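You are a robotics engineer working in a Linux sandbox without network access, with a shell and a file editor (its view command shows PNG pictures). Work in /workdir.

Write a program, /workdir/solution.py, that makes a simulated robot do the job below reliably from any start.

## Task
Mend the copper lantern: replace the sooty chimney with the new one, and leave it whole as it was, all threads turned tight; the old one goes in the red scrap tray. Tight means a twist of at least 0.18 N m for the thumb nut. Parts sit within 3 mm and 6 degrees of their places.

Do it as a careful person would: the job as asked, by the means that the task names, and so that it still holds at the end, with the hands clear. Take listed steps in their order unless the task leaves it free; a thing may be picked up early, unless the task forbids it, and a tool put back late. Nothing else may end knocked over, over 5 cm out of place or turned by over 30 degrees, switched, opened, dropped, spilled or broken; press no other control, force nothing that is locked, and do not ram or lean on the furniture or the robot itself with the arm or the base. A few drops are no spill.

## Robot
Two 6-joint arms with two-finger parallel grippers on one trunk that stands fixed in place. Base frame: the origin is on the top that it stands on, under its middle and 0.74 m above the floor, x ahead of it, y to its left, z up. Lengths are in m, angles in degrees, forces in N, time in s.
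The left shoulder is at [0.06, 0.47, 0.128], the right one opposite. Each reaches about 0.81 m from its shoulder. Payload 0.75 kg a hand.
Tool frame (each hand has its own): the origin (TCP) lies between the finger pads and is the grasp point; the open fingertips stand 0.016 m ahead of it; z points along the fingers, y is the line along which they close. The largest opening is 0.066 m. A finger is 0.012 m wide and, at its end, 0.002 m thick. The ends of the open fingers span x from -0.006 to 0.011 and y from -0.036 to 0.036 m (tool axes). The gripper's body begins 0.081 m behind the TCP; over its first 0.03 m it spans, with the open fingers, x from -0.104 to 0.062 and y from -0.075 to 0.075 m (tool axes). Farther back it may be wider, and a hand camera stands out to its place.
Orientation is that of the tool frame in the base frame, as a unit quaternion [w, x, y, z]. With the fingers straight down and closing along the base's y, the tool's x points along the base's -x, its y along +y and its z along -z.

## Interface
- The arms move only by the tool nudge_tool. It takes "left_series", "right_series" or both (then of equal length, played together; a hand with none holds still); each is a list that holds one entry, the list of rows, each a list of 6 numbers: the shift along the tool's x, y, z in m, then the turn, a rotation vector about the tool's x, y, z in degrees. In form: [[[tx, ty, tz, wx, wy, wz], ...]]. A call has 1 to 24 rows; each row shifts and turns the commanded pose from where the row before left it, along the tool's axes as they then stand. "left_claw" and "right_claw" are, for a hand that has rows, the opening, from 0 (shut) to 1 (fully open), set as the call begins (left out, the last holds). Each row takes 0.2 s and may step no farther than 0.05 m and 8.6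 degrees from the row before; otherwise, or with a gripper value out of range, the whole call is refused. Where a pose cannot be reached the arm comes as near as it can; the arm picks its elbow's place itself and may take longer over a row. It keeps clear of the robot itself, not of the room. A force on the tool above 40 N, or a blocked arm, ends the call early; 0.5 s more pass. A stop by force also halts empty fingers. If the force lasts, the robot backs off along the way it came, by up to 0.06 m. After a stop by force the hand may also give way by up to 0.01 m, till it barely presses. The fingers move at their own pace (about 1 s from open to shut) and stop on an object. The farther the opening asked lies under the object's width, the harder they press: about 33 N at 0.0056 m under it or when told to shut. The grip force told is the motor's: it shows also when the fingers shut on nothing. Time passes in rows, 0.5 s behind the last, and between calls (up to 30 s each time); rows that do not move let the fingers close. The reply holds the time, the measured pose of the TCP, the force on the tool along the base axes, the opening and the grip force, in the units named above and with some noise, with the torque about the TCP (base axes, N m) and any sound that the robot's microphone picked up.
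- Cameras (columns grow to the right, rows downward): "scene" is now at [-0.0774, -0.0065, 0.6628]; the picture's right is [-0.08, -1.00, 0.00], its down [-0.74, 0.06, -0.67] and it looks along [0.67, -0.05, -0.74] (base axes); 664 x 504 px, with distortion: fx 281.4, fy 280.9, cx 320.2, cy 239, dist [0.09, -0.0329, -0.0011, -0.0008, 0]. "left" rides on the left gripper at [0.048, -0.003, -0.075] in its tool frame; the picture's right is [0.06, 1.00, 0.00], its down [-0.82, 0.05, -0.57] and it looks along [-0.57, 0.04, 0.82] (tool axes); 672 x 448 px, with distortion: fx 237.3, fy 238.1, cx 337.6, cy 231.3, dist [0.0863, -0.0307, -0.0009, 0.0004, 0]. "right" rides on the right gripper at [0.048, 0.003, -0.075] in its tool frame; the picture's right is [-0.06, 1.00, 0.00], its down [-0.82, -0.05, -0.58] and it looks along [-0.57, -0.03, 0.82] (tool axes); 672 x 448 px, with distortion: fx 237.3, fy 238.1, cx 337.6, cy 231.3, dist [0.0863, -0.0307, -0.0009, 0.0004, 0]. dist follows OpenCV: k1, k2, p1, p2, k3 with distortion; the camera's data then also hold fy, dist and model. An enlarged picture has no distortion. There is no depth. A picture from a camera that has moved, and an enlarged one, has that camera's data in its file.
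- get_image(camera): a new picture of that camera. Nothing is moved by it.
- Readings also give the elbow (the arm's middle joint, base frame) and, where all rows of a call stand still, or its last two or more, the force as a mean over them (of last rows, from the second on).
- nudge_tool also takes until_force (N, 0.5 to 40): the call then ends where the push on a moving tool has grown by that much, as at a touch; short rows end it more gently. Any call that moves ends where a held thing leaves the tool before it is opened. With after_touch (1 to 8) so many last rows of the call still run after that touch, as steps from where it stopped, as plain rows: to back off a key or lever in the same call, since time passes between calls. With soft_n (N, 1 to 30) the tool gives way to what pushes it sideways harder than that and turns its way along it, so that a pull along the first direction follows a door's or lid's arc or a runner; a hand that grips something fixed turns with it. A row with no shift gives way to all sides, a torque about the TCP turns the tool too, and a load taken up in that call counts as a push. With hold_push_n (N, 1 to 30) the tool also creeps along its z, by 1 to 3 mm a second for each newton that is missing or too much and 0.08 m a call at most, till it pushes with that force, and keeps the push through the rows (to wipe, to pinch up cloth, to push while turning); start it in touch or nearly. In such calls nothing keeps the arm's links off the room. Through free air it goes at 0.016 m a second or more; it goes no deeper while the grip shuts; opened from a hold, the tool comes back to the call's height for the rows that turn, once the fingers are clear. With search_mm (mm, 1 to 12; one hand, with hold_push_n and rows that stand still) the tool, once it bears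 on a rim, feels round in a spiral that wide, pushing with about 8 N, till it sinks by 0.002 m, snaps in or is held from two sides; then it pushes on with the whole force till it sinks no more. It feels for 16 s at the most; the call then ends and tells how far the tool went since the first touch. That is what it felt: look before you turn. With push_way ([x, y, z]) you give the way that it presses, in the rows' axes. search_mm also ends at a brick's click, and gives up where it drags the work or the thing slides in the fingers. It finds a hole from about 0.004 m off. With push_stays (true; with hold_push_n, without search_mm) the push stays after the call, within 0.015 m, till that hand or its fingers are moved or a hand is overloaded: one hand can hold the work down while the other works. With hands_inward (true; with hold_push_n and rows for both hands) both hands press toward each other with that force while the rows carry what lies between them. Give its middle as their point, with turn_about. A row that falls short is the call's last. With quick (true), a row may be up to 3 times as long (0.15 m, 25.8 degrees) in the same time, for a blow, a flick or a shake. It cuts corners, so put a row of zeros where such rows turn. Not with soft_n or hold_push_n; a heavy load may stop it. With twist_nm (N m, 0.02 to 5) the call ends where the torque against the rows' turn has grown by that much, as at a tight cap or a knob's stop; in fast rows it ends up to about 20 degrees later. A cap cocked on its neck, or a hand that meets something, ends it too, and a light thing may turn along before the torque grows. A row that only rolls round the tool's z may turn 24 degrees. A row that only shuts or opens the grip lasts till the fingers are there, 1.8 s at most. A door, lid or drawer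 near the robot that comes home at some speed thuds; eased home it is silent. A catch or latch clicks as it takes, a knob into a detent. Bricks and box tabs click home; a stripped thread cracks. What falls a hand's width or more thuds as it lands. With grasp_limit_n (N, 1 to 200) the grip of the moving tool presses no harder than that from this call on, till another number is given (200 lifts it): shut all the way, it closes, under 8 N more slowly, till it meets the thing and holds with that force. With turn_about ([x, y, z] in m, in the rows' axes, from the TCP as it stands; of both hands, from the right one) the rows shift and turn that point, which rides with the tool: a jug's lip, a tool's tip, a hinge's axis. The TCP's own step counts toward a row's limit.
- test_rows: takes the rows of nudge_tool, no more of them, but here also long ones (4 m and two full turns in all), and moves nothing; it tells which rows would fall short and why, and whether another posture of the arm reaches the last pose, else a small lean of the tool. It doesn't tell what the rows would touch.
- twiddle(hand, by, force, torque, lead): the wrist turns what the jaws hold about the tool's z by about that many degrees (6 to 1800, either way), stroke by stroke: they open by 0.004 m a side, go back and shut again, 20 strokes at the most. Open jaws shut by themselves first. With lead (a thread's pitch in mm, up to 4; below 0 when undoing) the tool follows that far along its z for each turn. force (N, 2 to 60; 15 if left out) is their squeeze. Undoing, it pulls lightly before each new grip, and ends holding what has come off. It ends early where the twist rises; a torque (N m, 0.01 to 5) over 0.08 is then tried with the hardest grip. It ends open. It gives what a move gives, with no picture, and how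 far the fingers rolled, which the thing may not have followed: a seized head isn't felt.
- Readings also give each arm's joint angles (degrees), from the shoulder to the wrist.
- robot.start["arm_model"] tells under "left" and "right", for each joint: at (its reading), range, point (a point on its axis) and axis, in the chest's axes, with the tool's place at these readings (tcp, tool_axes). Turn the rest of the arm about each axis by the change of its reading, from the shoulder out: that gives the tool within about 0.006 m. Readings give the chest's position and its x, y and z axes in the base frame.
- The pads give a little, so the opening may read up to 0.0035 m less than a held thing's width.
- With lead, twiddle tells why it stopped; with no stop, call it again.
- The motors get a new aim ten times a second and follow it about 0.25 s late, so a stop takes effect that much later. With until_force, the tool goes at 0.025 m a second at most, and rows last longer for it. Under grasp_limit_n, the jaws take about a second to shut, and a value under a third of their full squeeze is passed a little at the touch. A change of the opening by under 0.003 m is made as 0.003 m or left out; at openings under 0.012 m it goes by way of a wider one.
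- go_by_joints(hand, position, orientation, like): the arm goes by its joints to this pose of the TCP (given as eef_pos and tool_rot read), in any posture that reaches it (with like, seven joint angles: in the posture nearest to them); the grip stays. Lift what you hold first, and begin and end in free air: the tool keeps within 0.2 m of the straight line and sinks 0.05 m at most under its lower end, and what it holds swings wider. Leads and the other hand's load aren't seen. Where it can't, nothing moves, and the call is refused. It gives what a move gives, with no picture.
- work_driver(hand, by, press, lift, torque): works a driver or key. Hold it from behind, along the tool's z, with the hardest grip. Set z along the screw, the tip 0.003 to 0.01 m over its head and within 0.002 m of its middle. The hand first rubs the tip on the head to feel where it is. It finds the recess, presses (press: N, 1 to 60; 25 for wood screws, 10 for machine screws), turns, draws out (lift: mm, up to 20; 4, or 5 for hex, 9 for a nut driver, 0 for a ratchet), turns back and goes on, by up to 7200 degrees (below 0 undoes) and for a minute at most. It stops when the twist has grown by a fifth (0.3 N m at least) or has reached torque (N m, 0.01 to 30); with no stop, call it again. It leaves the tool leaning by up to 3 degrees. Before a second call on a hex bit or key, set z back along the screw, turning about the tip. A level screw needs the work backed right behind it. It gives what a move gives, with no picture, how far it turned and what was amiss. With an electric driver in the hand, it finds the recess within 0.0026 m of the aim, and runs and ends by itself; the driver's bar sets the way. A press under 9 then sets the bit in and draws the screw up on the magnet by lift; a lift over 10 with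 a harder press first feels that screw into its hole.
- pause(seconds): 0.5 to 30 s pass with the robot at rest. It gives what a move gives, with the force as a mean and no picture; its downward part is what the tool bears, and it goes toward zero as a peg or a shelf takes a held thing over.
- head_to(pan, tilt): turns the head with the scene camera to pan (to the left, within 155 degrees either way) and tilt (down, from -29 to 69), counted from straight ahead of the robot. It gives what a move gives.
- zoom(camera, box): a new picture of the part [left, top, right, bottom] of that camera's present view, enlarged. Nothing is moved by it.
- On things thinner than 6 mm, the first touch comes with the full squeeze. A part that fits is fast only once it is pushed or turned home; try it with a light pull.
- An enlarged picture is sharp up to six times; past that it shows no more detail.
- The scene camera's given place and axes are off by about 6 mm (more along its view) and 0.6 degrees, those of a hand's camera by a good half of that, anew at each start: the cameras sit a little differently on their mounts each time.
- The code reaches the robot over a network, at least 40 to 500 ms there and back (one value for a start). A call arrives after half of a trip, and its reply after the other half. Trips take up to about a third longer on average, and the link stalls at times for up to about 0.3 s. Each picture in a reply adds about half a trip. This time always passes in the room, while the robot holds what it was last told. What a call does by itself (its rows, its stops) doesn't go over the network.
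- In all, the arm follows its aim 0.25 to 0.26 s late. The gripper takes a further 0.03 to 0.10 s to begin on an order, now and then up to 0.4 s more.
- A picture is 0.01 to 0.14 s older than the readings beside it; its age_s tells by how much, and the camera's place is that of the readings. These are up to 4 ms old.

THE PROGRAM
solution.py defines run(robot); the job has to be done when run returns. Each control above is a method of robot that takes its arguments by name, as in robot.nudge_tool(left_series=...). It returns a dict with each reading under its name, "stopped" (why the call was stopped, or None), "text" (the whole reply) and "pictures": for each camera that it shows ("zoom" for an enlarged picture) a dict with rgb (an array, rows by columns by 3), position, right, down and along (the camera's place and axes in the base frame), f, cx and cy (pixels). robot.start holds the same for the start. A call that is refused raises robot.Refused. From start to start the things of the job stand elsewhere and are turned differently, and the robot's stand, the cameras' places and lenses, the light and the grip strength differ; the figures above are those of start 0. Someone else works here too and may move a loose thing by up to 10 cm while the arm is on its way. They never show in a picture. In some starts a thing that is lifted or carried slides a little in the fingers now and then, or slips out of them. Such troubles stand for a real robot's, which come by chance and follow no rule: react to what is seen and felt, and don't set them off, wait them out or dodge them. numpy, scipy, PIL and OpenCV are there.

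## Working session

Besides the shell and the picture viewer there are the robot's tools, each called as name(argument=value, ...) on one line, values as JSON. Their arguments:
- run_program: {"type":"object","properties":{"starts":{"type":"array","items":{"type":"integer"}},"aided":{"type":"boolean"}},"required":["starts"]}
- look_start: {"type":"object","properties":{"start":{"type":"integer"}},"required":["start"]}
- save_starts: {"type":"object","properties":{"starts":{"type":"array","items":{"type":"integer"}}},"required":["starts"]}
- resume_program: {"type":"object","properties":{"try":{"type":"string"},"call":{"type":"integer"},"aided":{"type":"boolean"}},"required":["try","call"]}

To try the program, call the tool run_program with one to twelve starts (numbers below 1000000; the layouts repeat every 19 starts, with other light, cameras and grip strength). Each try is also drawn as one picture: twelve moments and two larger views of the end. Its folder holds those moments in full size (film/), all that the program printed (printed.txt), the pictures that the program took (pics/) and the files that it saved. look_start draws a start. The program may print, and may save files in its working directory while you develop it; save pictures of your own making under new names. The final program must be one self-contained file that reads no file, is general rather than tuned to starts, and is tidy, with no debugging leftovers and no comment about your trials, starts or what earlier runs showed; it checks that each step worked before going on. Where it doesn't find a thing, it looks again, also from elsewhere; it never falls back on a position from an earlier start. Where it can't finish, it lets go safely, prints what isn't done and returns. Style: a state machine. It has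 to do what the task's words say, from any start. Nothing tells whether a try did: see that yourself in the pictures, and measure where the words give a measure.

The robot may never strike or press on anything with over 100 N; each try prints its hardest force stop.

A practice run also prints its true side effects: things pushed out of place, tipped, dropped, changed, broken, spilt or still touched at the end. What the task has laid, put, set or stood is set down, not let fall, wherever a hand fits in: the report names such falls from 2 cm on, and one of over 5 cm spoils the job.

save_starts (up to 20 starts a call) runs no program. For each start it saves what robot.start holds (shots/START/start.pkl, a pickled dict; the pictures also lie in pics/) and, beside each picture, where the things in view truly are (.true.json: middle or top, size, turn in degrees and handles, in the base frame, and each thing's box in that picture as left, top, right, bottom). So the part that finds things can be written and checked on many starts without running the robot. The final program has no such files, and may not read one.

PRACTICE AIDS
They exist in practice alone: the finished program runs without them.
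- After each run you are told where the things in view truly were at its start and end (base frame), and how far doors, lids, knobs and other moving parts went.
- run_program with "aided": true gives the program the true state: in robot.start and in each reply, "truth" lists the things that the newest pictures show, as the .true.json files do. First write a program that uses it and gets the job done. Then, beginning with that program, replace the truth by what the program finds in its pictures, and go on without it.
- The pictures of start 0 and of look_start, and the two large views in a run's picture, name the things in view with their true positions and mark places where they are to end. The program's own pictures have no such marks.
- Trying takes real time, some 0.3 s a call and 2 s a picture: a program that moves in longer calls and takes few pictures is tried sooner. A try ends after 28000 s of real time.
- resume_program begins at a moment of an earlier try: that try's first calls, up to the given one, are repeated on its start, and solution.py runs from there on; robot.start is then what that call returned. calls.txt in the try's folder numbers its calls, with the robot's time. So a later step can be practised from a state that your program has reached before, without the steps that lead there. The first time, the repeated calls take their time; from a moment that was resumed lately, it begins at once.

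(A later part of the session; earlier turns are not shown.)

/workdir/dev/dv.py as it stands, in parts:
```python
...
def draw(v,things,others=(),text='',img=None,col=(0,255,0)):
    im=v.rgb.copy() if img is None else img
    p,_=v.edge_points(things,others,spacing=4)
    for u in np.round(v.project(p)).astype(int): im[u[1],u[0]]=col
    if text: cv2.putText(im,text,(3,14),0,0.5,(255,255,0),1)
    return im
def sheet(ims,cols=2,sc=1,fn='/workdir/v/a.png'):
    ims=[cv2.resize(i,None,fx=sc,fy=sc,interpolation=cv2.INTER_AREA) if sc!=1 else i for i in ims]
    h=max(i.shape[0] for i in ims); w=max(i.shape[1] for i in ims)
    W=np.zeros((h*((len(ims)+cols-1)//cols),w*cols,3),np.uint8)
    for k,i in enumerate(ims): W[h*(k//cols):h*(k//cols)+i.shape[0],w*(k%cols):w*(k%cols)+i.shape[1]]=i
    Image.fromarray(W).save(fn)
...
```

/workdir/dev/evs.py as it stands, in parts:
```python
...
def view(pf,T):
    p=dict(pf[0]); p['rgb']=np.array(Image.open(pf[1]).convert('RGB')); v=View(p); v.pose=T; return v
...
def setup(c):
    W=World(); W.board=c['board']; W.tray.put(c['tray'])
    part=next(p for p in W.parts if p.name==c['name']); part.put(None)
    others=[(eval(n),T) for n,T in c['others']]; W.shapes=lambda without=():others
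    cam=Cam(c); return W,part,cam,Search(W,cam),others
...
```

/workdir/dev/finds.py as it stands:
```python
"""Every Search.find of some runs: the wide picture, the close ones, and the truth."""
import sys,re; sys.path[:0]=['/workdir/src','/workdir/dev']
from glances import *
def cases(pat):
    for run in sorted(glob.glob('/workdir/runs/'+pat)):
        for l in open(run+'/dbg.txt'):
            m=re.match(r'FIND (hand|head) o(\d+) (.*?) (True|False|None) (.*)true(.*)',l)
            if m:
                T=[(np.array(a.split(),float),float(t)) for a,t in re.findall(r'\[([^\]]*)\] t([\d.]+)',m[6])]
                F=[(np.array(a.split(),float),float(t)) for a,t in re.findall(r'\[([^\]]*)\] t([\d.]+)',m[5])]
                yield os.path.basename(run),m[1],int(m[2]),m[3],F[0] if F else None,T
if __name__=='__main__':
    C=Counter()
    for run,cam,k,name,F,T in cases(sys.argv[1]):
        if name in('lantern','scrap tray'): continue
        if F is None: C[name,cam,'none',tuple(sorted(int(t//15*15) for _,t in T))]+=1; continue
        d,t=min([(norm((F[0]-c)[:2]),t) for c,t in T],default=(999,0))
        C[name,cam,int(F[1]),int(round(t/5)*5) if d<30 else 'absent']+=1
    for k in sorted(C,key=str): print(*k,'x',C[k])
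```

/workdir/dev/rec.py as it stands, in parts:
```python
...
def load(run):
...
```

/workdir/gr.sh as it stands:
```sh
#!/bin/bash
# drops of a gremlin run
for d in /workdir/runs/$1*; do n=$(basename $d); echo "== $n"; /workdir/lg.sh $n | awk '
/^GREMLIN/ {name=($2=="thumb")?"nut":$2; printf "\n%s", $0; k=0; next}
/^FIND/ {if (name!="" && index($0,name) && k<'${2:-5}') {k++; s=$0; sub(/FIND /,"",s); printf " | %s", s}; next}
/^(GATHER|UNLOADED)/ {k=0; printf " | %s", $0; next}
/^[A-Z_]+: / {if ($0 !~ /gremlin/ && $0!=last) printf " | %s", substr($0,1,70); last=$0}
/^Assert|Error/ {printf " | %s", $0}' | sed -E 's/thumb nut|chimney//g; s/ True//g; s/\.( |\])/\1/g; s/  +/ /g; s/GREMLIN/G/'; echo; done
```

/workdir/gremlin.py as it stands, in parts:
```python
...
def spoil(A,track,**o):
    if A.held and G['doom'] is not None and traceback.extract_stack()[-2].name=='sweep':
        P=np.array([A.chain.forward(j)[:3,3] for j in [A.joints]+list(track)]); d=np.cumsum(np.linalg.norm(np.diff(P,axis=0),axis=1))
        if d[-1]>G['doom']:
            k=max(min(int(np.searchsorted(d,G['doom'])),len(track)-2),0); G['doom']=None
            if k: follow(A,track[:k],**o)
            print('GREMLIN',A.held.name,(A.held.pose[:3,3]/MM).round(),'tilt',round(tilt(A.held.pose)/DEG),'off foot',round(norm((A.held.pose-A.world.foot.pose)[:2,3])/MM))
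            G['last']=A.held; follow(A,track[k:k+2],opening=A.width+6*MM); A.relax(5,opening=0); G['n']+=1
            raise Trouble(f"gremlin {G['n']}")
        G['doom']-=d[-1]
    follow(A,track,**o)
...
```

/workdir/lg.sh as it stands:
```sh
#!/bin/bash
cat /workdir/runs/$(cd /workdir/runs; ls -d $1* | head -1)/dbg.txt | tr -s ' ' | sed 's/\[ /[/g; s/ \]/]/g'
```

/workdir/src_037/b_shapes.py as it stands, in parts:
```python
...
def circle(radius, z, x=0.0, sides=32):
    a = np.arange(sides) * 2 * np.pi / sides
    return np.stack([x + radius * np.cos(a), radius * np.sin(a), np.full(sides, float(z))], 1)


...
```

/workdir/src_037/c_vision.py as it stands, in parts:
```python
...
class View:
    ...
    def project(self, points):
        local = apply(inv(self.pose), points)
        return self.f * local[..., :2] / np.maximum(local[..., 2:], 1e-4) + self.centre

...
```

run_program(starts=[24,25,27,28,29,35,39,42,57,13], aided=true)

```text
start 24: the program ran to its end; ended at 1262 s after 719 calls; force stops 0; side effects: none; picture: runs/038_start24/film.png
truly, at the start (base frame, m): new chimney middle [0.332, 0.092, 0.046], turned 45.0 degrees; ribbed amber globe middle [0.255, -0.071, 0.093], turned 45.0 degrees; copper cowl middle [0.255, -0.071, 0.152], turned 45.0 degrees; brass yoke middle [0.255, -0.071, 0.189], turned 45.0 degrees; thumb nut middle [0.219, -0.106, 0.184], turned 45.0 degrees; thumb nut middle [0.29, -0.035, 0.184], turned 45.0 degrees; sooty chimney middle [0.255, -0.071, 0.084], turned 45.0 degrees; scrap top [0.392, 0.013, 0.014], turned -123.0 degrees; lantern leaflet middle [0.271, 0.359, 0.133], turned 40.0 degrees
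truly, at the end (base frame, m): new chimney middle [0.255, -0.071, 0.084], turned 132.0 degrees; ribbed amber globe middle [0.255, -0.07, 0.093], turned 43.0 degrees; copper cowl middle [0.254, -0.07, 0.152], turned 35.0 degrees; brass yoke middle [0.254, -0.071, 0.189], turned 45.0 degrees; thumb nut middle [0.22, -0.106, 0.19], turned -32.0 degrees; thumb nut middle [0.344, -0.216, 0.018], turned -31.0 degrees; sooty chimney middle [0.371, 0.001, 0.05], turned 26.0 degrees; scrap top [0.392, 0.013, 0.014], turned -124.0 degrees; lantern foot middle [0.255, -0.071, 0.1], turned 45.0 degrees; grey work board middle [0.283, -0.099, 0.005], turned 45.0 degrees; red scrap tray middle [0.392, 0.013, 0.023], turned -124.0 degrees; lantern leaflet middle [0.271, 0.359, 0.133], turned 40.0 degrees

start 25: the program ran to its end; ended at 1852 s after 1108 calls; force stops 0; side effects: ln chimney old on the floor; ln chimney old was dropped, not set down; picture: runs/038_start25/film.png
truly, at the start (base frame, m): new chimney middle [0.39, 0.066, 0.046], turned 75.0 degrees; ribbed amber globe middle [0.255, -0.071, 0.093], turned 45.0 degrees; copper cowl middle [0.255, -0.071, 0.152], turned 45.0 degrees; brass yoke middle [0.255, -0.071, 0.189], turned 45.0 degrees; thumb nut middle [0.219, -0.106, 0.184], turned 45.0 degrees; thumb nut middle [0.29, -0.035, 0.184], turned 45.0 degrees; sooty chimney middle [0.255, -0.071, 0.084], turned 45.0 degrees; scrap top [0.481, 0.014, 0.014], turned 45.0 degrees; lantern foot middle [0.255, -0.071, 0.1], turned 45.0 degrees; lantern leaflet middle [0.28, 0.37, 0.133], turned 56.0 degrees; grey work board middle [0.283, -0.099, 0.005], turned 45.0 degrees; red scrap tray middle [0.481, 0.014, 0.023], turned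 45.0 degrees
truly, at the end (base frame, m): new chimney middle [0.256, -0.07, 0.084], turned 112.0 degrees; ribbed amber globe middle [0.256, -0.07, 0.093], turned 42.0 degrees; copper cowl middle [0.256, -0.07, 0.152], turned 38.0 degrees; brass yoke middle [0.257, -0.07, 0.189], turned 46.0 degrees; thumb nut middle [0.221, -0.107, 0.19], turned -41.0 degrees; thumb nut middle [0.342, -0.216, 0.018], turned -34.0 degrees; sooty chimney middle [0.082, -0.341, -0.725], turned 115.0 degrees; scrap top [0.481, 0.014, 0.014], turned 45.0 degrees; lantern foot middle [0.256, -0.071, 0.1], turned 46.0 degrees; grey work board middle [0.283, -0.099, 0.005], turned 45.0 degrees; lantern leaflet middle [0.28, 0.37, 0.133], turned 56.0 degrees; red scrap tray middle [0.481, 0.014, 0.023], turned 45.0 degrees

start 27: the program ran to its end; ended at 1306 s after 766 calls; force stops 0; side effects: ln fount was pushed out of place; picture: runs/038_start27/film.png
truly, at the start (base frame, m): new chimney middle [0.18, -0.062, 0.046], turned -47.0 degrees; ribbed amber globe middle [0.29, -0.035, 0.093], turned 45.0 degrees; copper cowl middle [0.29, -0.035, 0.152], turned 45.0 degrees; brass yoke middle [0.29, -0.035, 0.189], turned 45.0 degrees; thumb nut middle [0.255, -0.071, 0.184], turned 45.0 degrees; thumb nut middle [0.325, 0.0, 0.184], turned 45.0 degrees; sooty chimney middle [0.29, -0.035, 0.084], turned 45.0 degrees; scrap top [0.413, 0.151, 0.014], turned 127.0 degrees; lantern foot middle [0.29, -0.035, 0.1], turned 45.0 degrees; grey work board middle [0.318, -0.064, 0.005], turned 45.0 degrees; red scrap tray middle [0.413, 0.151, 0.023], turned 127.0 degrees; lantern leaflet middle [0.365, 0.397, 0.133], turned 44.0 degrees
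truly, at the end (base frame, m): new chimney middle [0.264, -0.08, 0.084], turned -47.0 degrees; ribbed amber globe middle [0.265, -0.081, 0.093], turned -125.0 degrees; copper cowl middle [0.265, -0.081, 0.152], turned 65.0 degrees; brass yoke middle [0.264, -0.081, 0.189], turned 64.0 degrees; thumb nut middle [0.242, -0.126, 0.19], turned 0.0 degrees; thumb nut middle [0.306, -0.213, 0.017], turned -34.0 degrees; sooty chimney middle [0.41, 0.13, 0.05], turned 119.0 degrees; scrap top [0.413, 0.151, 0.014], turned 127.0 degrees; lantern foot middle [0.264, -0.081, 0.1], turned 64.0 degrees; grey work board middle [0.318, -0.064, 0.005], turned 45.0 degrees; lantern leaflet middle [0.365, 0.397, 0.133], turned 44.0 degrees; red scrap tray middle [0.413, 0.151, 0.022], turned 127.0 degrees

start 28: the program ran to its end; ended at 649 s after 360 calls; force stops 0; side effects: none; picture: runs/038_start28/film.png
truly, at the start (base frame, m): new chimney middle [0.138, -0.12, 0.046], turned -105.0 degrees; ribbed amber globe middle [0.255, -0.071, 0.093], turned 45.0 degrees; copper cowl middle [0.255, -0.071, 0.152], turned 45.0 degrees; brass yoke middle [0.255, -0.071, 0.189], turned 45.0 degrees; thumb nut middle [0.219, -0.106, 0.184], turned 45.0 degrees; thumb nut middle [0.29, -0.035, 0.184], turned 45.0 degrees; sooty chimney middle [0.255, -0.071, 0.084], turned 45.0 degrees; scrap top [0.359, 0.136, 0.014], turned 8.0 degrees; lantern leaflet middle [0.283, 0.394, 0.133], turned 46.0 degrees
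truly, at the end (base frame, m): new chimney middle [0.138, -0.119, 0.046], turned -105.0 degrees; ribbed amber globe middle [0.255, -0.071, 0.093], turned 46.0 degrees; copper cowl middle [0.255, -0.071, 0.152], turned 46.0 degrees; brass yoke middle [0.255, -0.071, 0.189], turned 46.0 degrees; thumb nut middle [0.329, -0.222, 0.018], turned -90.0 degrees; thumb nut middle [0.389, -0.101, 0.018], turned -13.0 degrees; sooty chimney middle [0.255, -0.071, 0.084], turned 46.0 degrees; scrap top [0.359, 0.136, 0.014], turned 8.0 degrees; lantern leaflet middle [0.283, 0.394, 0.133], turned 46.0 degrees

start 29: the program ran to its end; ended at 1489 s after 863 calls; force stops 0; side effects: none; picture: runs/038_start29/film.png
truly, at the start (base frame, m): new chimney middle [0.416, 0.104, 0.046], turned 59.0 degrees; ribbed amber globe middle [0.255, -0.071, 0.093], turned 45.0 degrees; copper cowl middle [0.255, -0.071, 0.152], turned 45.0 degrees; brass yoke middle [0.255, -0.071, 0.189], turned 45.0 degrees; thumb nut middle [0.219, -0.106, 0.184], turned 45.0 degrees; thumb nut middle [0.29, -0.035, 0.184], turned 45.0 degrees; sooty chimney middle [0.255, -0.071, 0.084], turned 45.0 degrees; scrap top [0.481, 0.014, 0.014], turned 45.0 degrees; lantern leaflet middle [0.316, 0.376, 0.133], turned 36.0 degrees; lantern foot middle [0.255, -0.071, 0.1], turned 45.0 degrees; grey work board middle [0.283, -0.099, 0.005], turned 45.0 degrees; red scrap tray middle [0.481, 0.014, 0.023], turned 45.0 degrees
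truly, at the end (base frame, m): new chimney middle [0.255, -0.071, 0.084], turned 6.0 degrees; ribbed amber globe middle [0.255, -0.07, 0.093], turned 49.0 degrees; copper cowl middle [0.256, -0.07, 0.152], turned 44.0 degrees; brass yoke middle [0.255, -0.071, 0.189], turned 45.0 degrees; thumb nut middle [0.109, -0.16, 0.018], turned -1.0 degrees; thumb nut middle [0.219, -0.107, 0.19], turned -28.0 degrees; sooty chimney middle [0.479, -0.006, 0.05], turned 9.0 degrees; scrap top [0.481, 0.014, 0.014], turned 45.0 degrees; lantern foot middle [0.255, -0.071, 0.1], turned 45.0 degrees; grey work board middle [0.283, -0.099, 0.005], turned 45.0 degrees; lantern leaflet middle [0.316, 0.376, 0.133], turned 36.0 degrees; red scrap tray middle [0.481, 0.014, 0.023], turned 45.0 degrees

start 35: the program ran to its end; ended at 1133 s after 698 calls; force stops 0; side effects: ln cowl on the floor; picture: runs/038_start35/film.png
truly, at the start (base frame, m): new chimney middle [0.4, 0.077, 0.046], turned 149.0 degrees; ribbed amber globe middle [0.255, -0.071, 0.093], turned 45.0 degrees; copper cowl middle [0.255, -0.071, 0.152], turned 45.0 degrees; brass yoke middle [0.255, -0.071, 0.189], turned 45.0 degrees; thumb nut middle [0.219, -0.106, 0.184], turned 45.0 degrees; thumb nut middle [0.29, -0.035, 0.184], turned 45.0 degrees; sooty chimney middle [0.255, -0.071, 0.084], turned 45.0 degrees; scrap top [0.481, 0.014, 0.014], turned 45.0 degrees; lantern foot middle [0.255, -0.071, 0.1], turned 45.0 degrees; grey work board middle [0.283, -0.099, 0.005], turned 45.0 degrees; red scrap tray middle [0.481, 0.014, 0.023], turned 45.0 degrees; lantern leaflet middle [0.305, 0.402, 0.133], turned 45.0 degrees
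truly, at the end (base frame, m): new chimney middle [0.255, -0.071, 0.084], turned 132.0 degrees; ribbed amber globe middle [0.255, -0.07, 0.093], turned 49.0 degrees; copper cowl middle [0.767, 0.955, -0.72], turned -126.0 degrees; brass yoke middle [0.201, -0.273, 0.027], turned 49.0 degrees; thumb nut middle [0.159, -0.151, 0.018], turned 0.0 degrees; thumb nut middle [0.327, -0.23, 0.018], turned -34.0 degrees; sooty chimney middle [0.472, -0.005, 0.05], turned -19.0 degrees; scrap top [0.481, 0.014, 0.014], turned 45.0 degrees; lantern leaflet middle [0.305, 0.402, 0.133], turned 45.0 degrees

start 39: the program ran to its end; ended at 1325 s after 884 calls; force stops 0; side effects: none; picture: runs/038_start39/film.png
truly, at the start (base frame, m): new chimney middle [0.392, 0.112, 0.046], turned 92.0 degrees; ribbed amber globe middle [0.255, -0.071, 0.093], turned 45.0 degrees; copper cowl middle [0.255, -0.071, 0.152], turned 45.0 degrees; brass yoke middle [0.255, -0.071, 0.189], turned 45.0 degrees; thumb nut middle [0.219, -0.106, 0.184], turned 45.0 degrees; thumb nut middle [0.29, -0.035, 0.184], turned 45.0 degrees; sooty chimney middle [0.255, -0.071, 0.084], turned 45.0 degrees; scrap top [0.481, 0.014, 0.014], turned 45.0 degrees; lantern foot middle [0.255, -0.071, 0.1], turned 45.0 degrees; grey work board middle [0.283, -0.099, 0.005], turned 45.0 degrees; lantern leaflet middle [0.307, 0.395, 0.133], turned 49.0 degrees; red scrap tray middle [0.481, 0.014, 0.023], turned 45.0 degrees
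truly, at the end (base frame, m): new chimney middle [0.255, -0.071, 0.084], turned -32.0 degrees; ribbed amber globe middle [0.255, -0.071, 0.093], turned 49.0 degrees; copper cowl middle [0.256, -0.071, 0.152], turned 50.0 degrees; brass yoke middle [0.254, -0.072, 0.189], turned 44.0 degrees; thumb nut middle [0.219, -0.106, 0.19], turned -38.0 degrees; thumb nut middle [0.336, -0.229, 0.018], turned -33.0 degrees; sooty chimney middle [0.463, -0.018, 0.05], turned 27.0 degrees; scrap top [0.481, 0.014, 0.014], turned 45.0 degrees; lantern foot middle [0.254, -0.071, 0.1], turned 45.0 degrees; grey work board middle [0.283, -0.099, 0.005], turned 45.0 degrees; lantern leaflet middle [0.307, 0.395, 0.133], turned 49.0 degrees; red scrap tray middle [0.481, 0.014, 0.023], turned 45.0 degrees

start 42: the program ran to its end; ended at 1901 s after 1077 calls; force stops 0; side effects: ln fount was pushed out of place; picture: runs/038_start42/film.png
truly, at the start (base frame, m): new chimney middle [0.4, 0.071, 0.046], turned 49.0 degrees; ribbed amber globe middle [0.325, 0.0, 0.093], turned 45.0 degrees; copper cowl middle [0.325, 0.0, 0.152], turned 45.0 degrees; brass yoke middle [0.325, 0.0, 0.189], turned 45.0 degrees; thumb nut middle [0.29, -0.035, 0.184], turned 45.0 degrees; thumb nut middle [0.361, 0.035, 0.184], turned 45.0 degrees; sooty chimney middle [0.325, 0.0, 0.084], turned 45.0 degrees; scrap top [0.552, 0.085, 0.014], turned 45.0 degrees; lantern foot middle [0.325, 0.0, 0.1], turned 45.0 degrees; grey work board middle [0.354, -0.028, 0.005], turned 45.0 degrees; red scrap tray middle [0.552, 0.085, 0.023], turned 45.0 degrees
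truly, at the end (base frame, m): new chimney middle [0.257, -0.073, 0.084], turned 69.0 degrees; ribbed amber globe middle [0.258, -0.073, 0.093], turned 23.0 degrees; copper cowl middle [0.258, -0.073, 0.152], turned -82.0 degrees; brass yoke middle [0.257, -0.074, 0.189], turned 47.0 degrees; thumb nut middle [0.119, -0.178, 0.017], turned 1.0 degrees; thumb nut middle [0.223, -0.111, 0.19], turned -25.0 degrees; sooty chimney middle [0.542, 0.053, 0.05], turned 20.0 degrees; scrap top [0.551, 0.085, 0.014], turned 45.0 degrees; lantern foot middle [0.257, -0.074, 0.1], turned 48.0 degrees; grey work board middle [0.354, -0.028, 0.005], turned 45.0 degrees; lantern leaflet middle [0.286, 0.584, 0.133], turned 112.0 degrees; red scrap tray middle [0.551, 0.085, 0.022], turned 45.0 degrees

start 57: the program ran to its end; ended at 1734 s after 1040 calls; force stops 0; side effects: ln fount was pushed out of place; picture: runs/038_start57/film.png
truly, at the start (base frame, m): new chimney middle [0.379, 0.052, 0.046], turned -1.0 degrees; ribbed amber globe middle [0.29, -0.035, 0.093], turned 45.0 degrees; copper cowl middle [0.29, -0.035, 0.152], turned 45.0 degrees; brass yoke middle [0.29, -0.035, 0.189], turned 45.0 degrees; thumb nut middle [0.255, -0.071, 0.184], turned 45.0 degrees; thumb nut middle [0.325, 0.0, 0.184], turned 45.0 degrees; sooty chimney middle [0.29, -0.035, 0.084], turned 45.0 degrees; scrap top [0.417, 0.212, 0.014], turned 143.0 degrees; lantern foot middle [0.29, -0.035, 0.1], turned 45.0 degrees; red scrap tray middle [0.417, 0.212, 0.023], turned 143.0 degrees; grey work board middle [0.318, -0.064, 0.005], turned 45.0 degrees; lantern leaflet middle [0.328, 0.397, 0.133], turned 43.0 degrees
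truly, at the end (base frame, m): new chimney middle [0.245, -0.077, 0.084], turned 49.0 degrees; ribbed amber globe middle [0.245, -0.077, 0.093], turned -16.0 degrees; copper cowl middle [0.246, -0.077, 0.152], turned 29.0 degrees; brass yoke middle [0.244, -0.077, 0.189], turned 38.0 degrees; thumb nut middle [0.205, -0.108, 0.19], turned -67.0 degrees; thumb nut middle [0.334, -0.224, 0.017], turned -36.0 degrees; sooty chimney middle [0.428, 0.182, 0.05], turned 129.0 degrees; scrap top [0.417, 0.212, 0.014], turned 143.0 degrees; lantern foot middle [0.245, -0.077, 0.1], turned 38.0 degrees; grey work board middle [0.318, -0.064, 0.005], turned 45.0 degrees; lantern leaflet middle [0.328, 0.397, 0.133], turned 43.0 degrees; red scrap tray middle [0.417, 0.212, 0.022], turned 143.0 degrees

start 13: the program ran to its end; ended at 1074 s after 703 calls; force stops 0; side effects: ln cowl on the floor; picture: runs/038_start13/film.png
truly, at the start (base frame, m): new chimney middle [0.266, 0.103, 0.046], turned -159.0 degrees; ribbed amber globe middle [0.255, -0.071, 0.093], turned 45.0 degrees; copper cowl middle [0.255, -0.071, 0.152], turned 45.0 degrees; brass yoke middle [0.255, -0.071, 0.189], turned 45.0 degrees; thumb nut middle [0.219, -0.106, 0.184], turned 45.0 degrees; thumb nut middle [0.29, -0.035, 0.184], turned 45.0 degrees; sooty chimney middle [0.255, -0.071, 0.084], turned 45.0 degrees; scrap top [0.417, 0.011, 0.014], turned 114.0 degrees; lantern foot middle [0.255, -0.071, 0.1], turned 45.0 degrees; red scrap tray middle [0.417, 0.011, 0.023], turned 114.0 degrees; grey work board middle [0.283, -0.099, 0.005], turned 45.0 degrees; lantern leaflet middle [0.285, 0.393, 0.133], turned 51.0 degrees
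truly, at the end (base frame, m): new chimney middle [0.255, -0.07, 0.084], turned -137.0 degrees; ribbed amber globe middle [0.254, -0.071, 0.093], turned 48.0 degrees; copper cowl middle [0.196, -0.714, -0.716], turned 162.0 degrees; brass yoke middle [0.232, -0.272, 0.027], turned 49.0 degrees; thumb nut middle [0.15, -0.195, 0.018], turned 9.0 degrees; thumb nut middle [0.336, -0.228, 0.018], turned -38.0 degrees; sooty chimney middle [0.421, -0.011, 0.05], turned 11.0 degrees; scrap top [0.417, 0.011, 0.014], turned 114.0 degrees; lantern leaflet middle [0.285, 0.393, 0.133], turned 51.0 degrees
```

```bash
cd /workdir; cp -r src src_038; ./gr.sh 038 1 | sed -E 's/ off foot / f/; s/ tilt 0//; s/(head|hand) o[0-9]+ //g; s/ w 0\.[0-9]+//g; s/UNLOADED/U/g; s/GATHER/GA/g' | cut -c1-330
```

```text
== 038_start13

G [159 -197 149] f163 | [160 -202 18] t0 true [150 -195 18] t0 [336 -228 18] t0
G cowl [397 -134 99] f145 | cowl [401 -133 30] t0 true [389 -128 30] t0
G sooty [131 -54 136] f134 | sooty [129 -55 46] t0 true [120 -49 46] t0
G new [230 75 69] f156 | new [171 98 23] t90 true [166 104 15] t90 | GA new lean 35 | U new [161 -271 83] tilt 177 | new [169 -273 46] t0 true [160 -265 46] t180
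G cowl [298 -103 168] f43 | cowl False true [196 -714 -716] t110 | SURVEY: the cowl is nowhere to be seen
== 038_start24

G cowl [107 -192 91] f191 | cowl [99 -270 32] t180 true [93 -261 30] t180 | GA cowl lean 35 | U cowl [38 -211 38] tilt 78 | cowl [-49 -152 25] t110 true [-55 -142 24] t110 | GA cowl lean 34 | U cowl [86 -253 16] tilt 31 | cowl [89 -257 30] t0 true [83 -247 30] t0 | def stop(): raise AssertionError('enough') | AssertionError: eno
== 038_start25

G yoke [219 -259 42] f184 | yoke [217 -262 28] t0 true [221 -255 27] t0
G sooty [282 -87 100] f38 | sooty [339 -178 36] t90 true [346 -176 25] t90 | GA sooty lean 36 | U sooty [294 -262 83] tilt 179 | sooty [295 -269 46] t0 true [298 -263 46] t180
G new [149 -105 132] f104 | new [147 -104 46] t0 true [154 -100 46] t0
G new [149 -102 30] f103 | new [148 -101 46] t0 true [154 -98 46] t0
G new [146 -101 31] tilt 1 f105 | new [143 -101 46] t0 true [150 -97 46] t0
G sooty [457 -268 25] tilt 1 f285 | sooty False true [82 -341 -725] t90
G cowl [275 -97 171] f36 | cowl [344 -98 33] t130 true [256 -72 157] t9 | PUT_ON: the yoke does not go onto the rods
G yoke [278 -146 200] f77 | yoke [387 -94 28] t0 true [388 -91 27] t0 | GA yoke lean 2 | STAND_UP: the fingers missed the yoke | yoke [387 -94 28] t0 true [389 -91 27] t0 | GA yoke lean 0 | yoke [386 -94 28] t0 true [388 -91 27] t0 | GA yoke lean 9 | U yoke [220 -273 9] tilt 0 | yoke [221 -280 28] t0 true [225 -273 27] t0 | def 
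== 038_start27
 | DRAW_NEAR: there is no room for the hand
G globe [323 -129 130] tilt 2 f56 | globe [365 -197 34] t90 true [346 -187 39] t90 | GA globe lean 30 | STAND_UP: the globe is not where it was | globe [366 -197 34] t90 true [346 -187 39] t90 | GA globe lean 35 | U globe [291 -295 100] tilt 180 | globe [297 -296 55] t0 true [279 -288 55] t0
G [323 -225 154] f139 | [131 -165 18] t0 true [113 -155 18] t0 [306 -213 17] t0 | def stop(): raise AssertionError('enough') | AssertionError: enough
== 038_start28

G [389 -99 131] tilt 1 f142 | False true [220 -107 184] t0 [389 -101 18] t0 | GA lean 0 | STAND_UP: the hand cannot get at the fallen | False true [220 -107 184] t0 [389 -101 18] t0 | GA lean 1 | False true [220 -107 184] t0 [389 -101 18] t0 | GA lean 1 | False true [220 -107 184] t0 [389 -101 18] t0 | GA lean 1 | False true [22
G [234 -137 205] tilt 1 f70 | [213 -295 21] t89 true [211 -297 23] t90 [389 -101 18] t0 | GA lean 37 | U [329 -221 12] tilt 13 | [327 -219 18] t0 true [329 -222 18] t0 [389 -101 18] t0 | GA lean 0 | STAND_UP: the hand cannot get at the fallen 
== 038_start29

G cowl [265 -81 147] f5 | cowl [355 -96 33] t136 true [254 -73 152] t0
G sooty [169 -68 141] tilt 1 f97 | sooty [166 -74 46] t0 true [158 -67 46] t0
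G new [378 -144 79] tilt 5 f132 | new [382 -190 38] t90 true [380 -187 25] t90 | GA new lean 36 | U new [307 -270 14] tilt 4 | new [310 -273 46] t0 true [299 -265 46] t0
G new [304 -272 70] f200 | new [308 -274 46] t0 true [298 -265 46] t0
G sooty [143 -75 88] tilt 1 f121 | sooty [169 -110 35] t89 true [164 -106 25] t90 | GA sooty lean 35 | U sooty [140 -247 12] tilt 4 | sooty [130 -254 46] t0 true [123 -246 46] t180
G sooty [130 -252 29] tilt 1 f221 | sooty [130 -256 46] t0 true [123 -248 46] t180 | def stop(): raise AssertionError('enough') | AssertionError: enough
== 038_start35

G [163 -151 140] f125 | [331 -231 18] t0 true [159 -151 18] t0 [327 -230 18] t0 | TAKE_OFF: the cowl does not come off
G cowl [384 -150 102] f149 | cowl [381 -154 30] t0 true [381 -153 30] t0
G new [299 -222 99] f155 | new [303 -222 46] t0 true [300 -219 46] t0
G cowl [324 -145 192] f100 | cowl False true [767 955 -720] t0 | SURVEY: the cowl is nowhere to be seen
== 038_start39
 | TAKE_OFF: stopped in row 2 (right hand): the held thing left the tool; | SET_ASIDE: the cowl does not touch down where it should
G sooty [180 -216 90] tilt 1 f163 | sooty [181 -220 46] t0 true [173 -214 46] t0
G new [168 -50 143] f96 | new [117 31 27] t90 true [116 34 15] t90 | GA new lean 35 | U new [100 -224 14] tilt 4 | new [98 -228 46] t0 true [92 -221 46] t180
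G new [99 -225 21] tilt 1 f220 | new [98 -226 46] t0 true [93 -219 46] t180
G sooty [203 -208 41] f145 | sooty [204 -208 46] t0 true [196 -203 46] t0
G yoke [245 -234 74] tilt 1 f161 | yoke [247 -239 28] t0 true [239 -232 27] t0 | def stop(): raise AssertionError('enough') | AssertionError: enough
== 038_start42

G yoke [244 -247 78] f170 | yoke [238 -245 28] t0 true [252 -251 27] t0
G cowl [316 -124 186] f85 | cowl [386 -166 21] t179 true [392 -162 30] t180 | GA cowl lean 35 | U cowl [379 -179 40] tilt 97 | cowl [326 -177 21] t179 true [336 -179 30] t180 | GA cowl lean 35 | U cowl [348 -191 35] tilt 79 | cowl [398 -151 21] t180 true [406 -153 30] t180 | GA cowl lean 35 | U cowl [380 -179 41] tilt 96 | cowl 
G sooty [227 -64 126] tilt 1 f18 | sooty [99 -66 17] t92 true [105 -68 25] t90 | GA sooty lean 21 | U sooty [80 -103 12] | sooty [79 -102 46] t0 true [89 -105 46] t0
G new [404 -72 33] f159 | new [401 -74 46] t0 true [416 -76 46] t0
G yoke [249 -217 85] f146 | yoke [246 -215 28] t0 true [259 -220 27] t0 | def stop(): raise AssertionError('enough') | AssertionError: enough
== 038_start57

G [323 -59 201] f85 | False true [205 -108 184] t0 [342 -66 17] t180 | GA lean 33 | STAND_UP: a pose is out of reach | False true [205 -108 184] t0 [342 -66 17] t180 | GA lean 35 | U [320 -224 22] tilt 90 | [325 -219 23] t90 true [205 -108 184] t0 [330 -223 23] t90 | GA lean 35 | U [327 -219 9] tilt 0 | [327 -219 18] t0 true [20
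G [93 -171 35] f179 | [93 -169 18] t0 true [96 -172 17] t0 [332 -223 18] t0
G cowl [381 -137 103] f154 | cowl [378 -139 30] t0 true [385 -142 30] t0
G globe [276 -271 67] tilt 1 f199 | globe [274 -271 55] t0 true [279 -275 55] t0
G new [416 29 69] f204 | new [414 25 46] t0 true [423 23 46] t0
G globe [274 -160 177] f91 | globe [255 -286 33] t90 true [256 -288 38] t90 | GA globe lean 41 | U globe [244 -306 11] tilt 2 | globe [242 -306 55] t0 true [246 -309 55] t180 | PUT_ON: the globe is not where it was
G yoke [216 -238 80] tilt 1 f164 | yoke [216 -237 28] t0 true [220 -239 27] t0
G [70 -168 43] f194 | [69 -165 18] t0 true [73 -167 17] t0 [334 -224 17] t0 | def stop(): raise AssertionError('enough') | AssertionError: enough
```

```bash
cd /workdir; grep -h "^FIND hand" runs/038*/dbg.txt | grep -E "True \[[^]]*\] t([1-9]|[12][0-9]|3[0-9]) " | cut -c1-110 | head -12; grep -B3 -A3 "^FIND hand" runs/038_start28/dbg.txt | sed -n 1,14p | cut -c1-150; echo; grep -A22 "GREMLIN cowl" runs/038_start25/dbg.txt | grep -v "^  #" | cut -c1-150 | tail -12;  grep -A60 "GREMLIN cowl" runs/038_start25/dbg.txt | grep -v "^  #" | cut -c1-150 | sed -n 24,40p
```

```text
FIND hand o216 yoke True [385 -94  23] t8 true [388 -91  27] t0
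FIND hand o217 yoke True [387 -93  23] t8 true [388 -91  27] t0
FIND hand o228 yoke True [387 -94  23] t7 true [389 -91  27] t0
FIND hand o229 yoke True [387 -93  23] t7 true [389 -91  27] t0
FIND hand o240 yoke True [384 -94  23] t7 true [388 -91  27] t0
FIND hand o241 yoke True [386 -92  23] t7 true [388 -91  27] t0
  #15 27.1 r sweep/spoil 8 [ 117.4 -208.4  251. ] lag [-0.3  0.9  0.1  0.1  0.2 -0. ] F [1.2 4.2 3.4] Tz 0.08 w 66.1
    travel 0.1 s
      fit 6 247 0.98 [-1.  -1.5  3.6  0.3 -0.1  0.9]
FIND hand o6 new chimney True [ 145 -121   46] t0 true [ 138 -120   46] t0
KEEP 17
===== TAKE_OFF 27.1 cpu 14
UNSCREW 50
--
    travel 0.0 s
      fit 27 136 0.39 [ 2.4 -3.  -1.5  0.5 -0.3  2. ]
      fit 28 27 0.68 [ -4.5  11.4   1.2   1.2   6.5 -11. ]
FIND hand o28 thumb nut True [392  86  24] t79 true [ 220 -107  184] t0 [ 389 -101   18] t0
  #120 217.0 r sweep/spoil 8 [296.2 -72.6 240.2] lag [ 0.3  0.5  0.7 -0.   0.4 -0. ] F [-5.5 -6.3 -4.6] Tz 0.03 w 30.0
    travel 0.0 s

      fit 169 573 0.66 [ 0.5  0.2  0.  -0.1  0.3  8.6]
FIND head o169 lantern True [248 -74  99] t0 true
      fit 170 338 0.75 [ 0.4 -0.9  0.   0.1 -0.8 -0. ]
FIND head o170 scrap tray True [479  14  22] t0 true
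FIND head o170 sooty chimney False true [  82 -341 -725] t90
      fit 171 48 0.91 [  0.5   5.7  -1.1   5.4 -14.5  -0.3]
FIND head o171 cowl True [344 -98  33] t130 true [256 -72 157] t9
      fit 172 133 0.93 [ 0.4  1.1 -1.3  2.1 -0.7  1.4]
FIND head o172 yoke True [ 216 -262   28] t0 true [ 221 -255   27] t0
      fit 173 71 0.93 [-3.7  2.2  2.4 34.8 -9.7  2.7]
FIND head o173 thumb nut True [ 114 -174   18] t0 true [ 121 -169   18] t0 [ 342 -216   18] t0
      fit 174 56 0.94 [-3.9 -0.5  0.9 -1.7 -1.9  0.6]
    look lantern [248.1 -73.6  10. ] 44.3 dq [ 0.   0.1 -0.9  2.2 -1.4]
      fit 176 588 0.67 [-0.  -0.2  0.1 -0.1  0.1 -0. ]
      fit 176 347 0.86 [ 0.  -0.  -0.1 -0.   0.   0. ]
      true [255 -71 100] t0
    look lantern [248.4 -73.3  10. ] 44.3 dq [ 0.   0.1 -0.9  2.1 -1.4]
    travel 0.0 s
      fit 177 424 0.76 [ 2.7 -3.   5.5 -4.2 -6.   0.8]
FIND hand o177 sooty chimney False true [  82 -341 -725] t90
    travel 0.0 s
FIND hand o177 sooty chimney False true [  82 -341 -725] t90
    travel 0.0 s
FIND hand o177 sooty chimney False true [  82 -341 -725] t90
KEEP 735
===== TAKE_OFF 1239.0 cpu 298
PICK cowl [251. -76. 137.] yaw 1 lean 0
    travel 0.0 s
      fit 178 529 0.83 [ 0.6 -0.3 -0.1 -0.1 -0.2 -0.1]
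```

```bash
cd /workdir/dev; python mkset.py '038*' /workdir/v/set38.pkl | tail -1; python - <<'EOF'
from evs import *
C=pickle.load(open('/workdir/v/set38.pkl','rb')); ims=[]
for i,c in enumerate(C):
  if c['run']=='038_start28' and c['cam']=='hand' and 'nut' in c['name'] and len(ims)<6:
    W,part,cam,S,others=setup(c); print(i,c['k'],c['F'],len(c['close']))
    im=dv.draw(S.view,others); 
    if c['F']: cv2.circle(im,tuple(S.view.project(c['F'][0]*MM).astype(int).tolist()),12,(255,0,255))
    cv2.circle(im,tuple(S.view.project(c['T'][1][0]*MM).astype(int).tolist()),12,(0,255,255))
    ims+=[im,view(c['close'][-1],c['pose']).rgb]
dv.sheet(ims[:4],4,.6)
EOF
grep "^FIND hand.*nut\|^[A-Z_]*: " ../runs/038_start28/dbg.txt | cut -c1-70 | head -8
```

```text
256 Counter({('thumb nut', 'head'): 42, ('new chimney', 'head'): 35, ('thumb nut', 'hand'): 31, ('new chimney', 'hand'): 26, ('cowl', 'head'): 24, ('sooty chimney', 'head'): 22, ('yoke', 'head'): 21, ('cowl', 'hand'): 14, ('globe', 'head'): 14, ('sooty chimney', 'hand'): 10, ('globe', 'hand'): 9, ('yoke', 'hand'): 8})
86 28 (array([392.,  86.,  24.]), 79.0) 1
87 34 (array([393.,  82.,  23.]), 84.0) 1
88 35 None 1
SET_ASIDE: gremlin 1
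FIND hand o28 thumb nut True [392  86  24] t79 true [ 220 -107  184] t
FIND hand o28 thumb nut False true [ 220 -107  184] t0 [ 389 -101   18
FIND hand o28 thumb nut False true [ 220 -107  184] t0 [ 389 -101   18
STAND_UP: the hand cannot get at the fallen thumb nut
FIND hand o34 thumb nut True [393  82  23] t84 true [ 220 -107  184] t
FIND hand o35 thumb nut False true [ 220 -107  184] t0 [ 389 -101   18
STAND_UP: the hand cannot get at the fallen thumb nut
```

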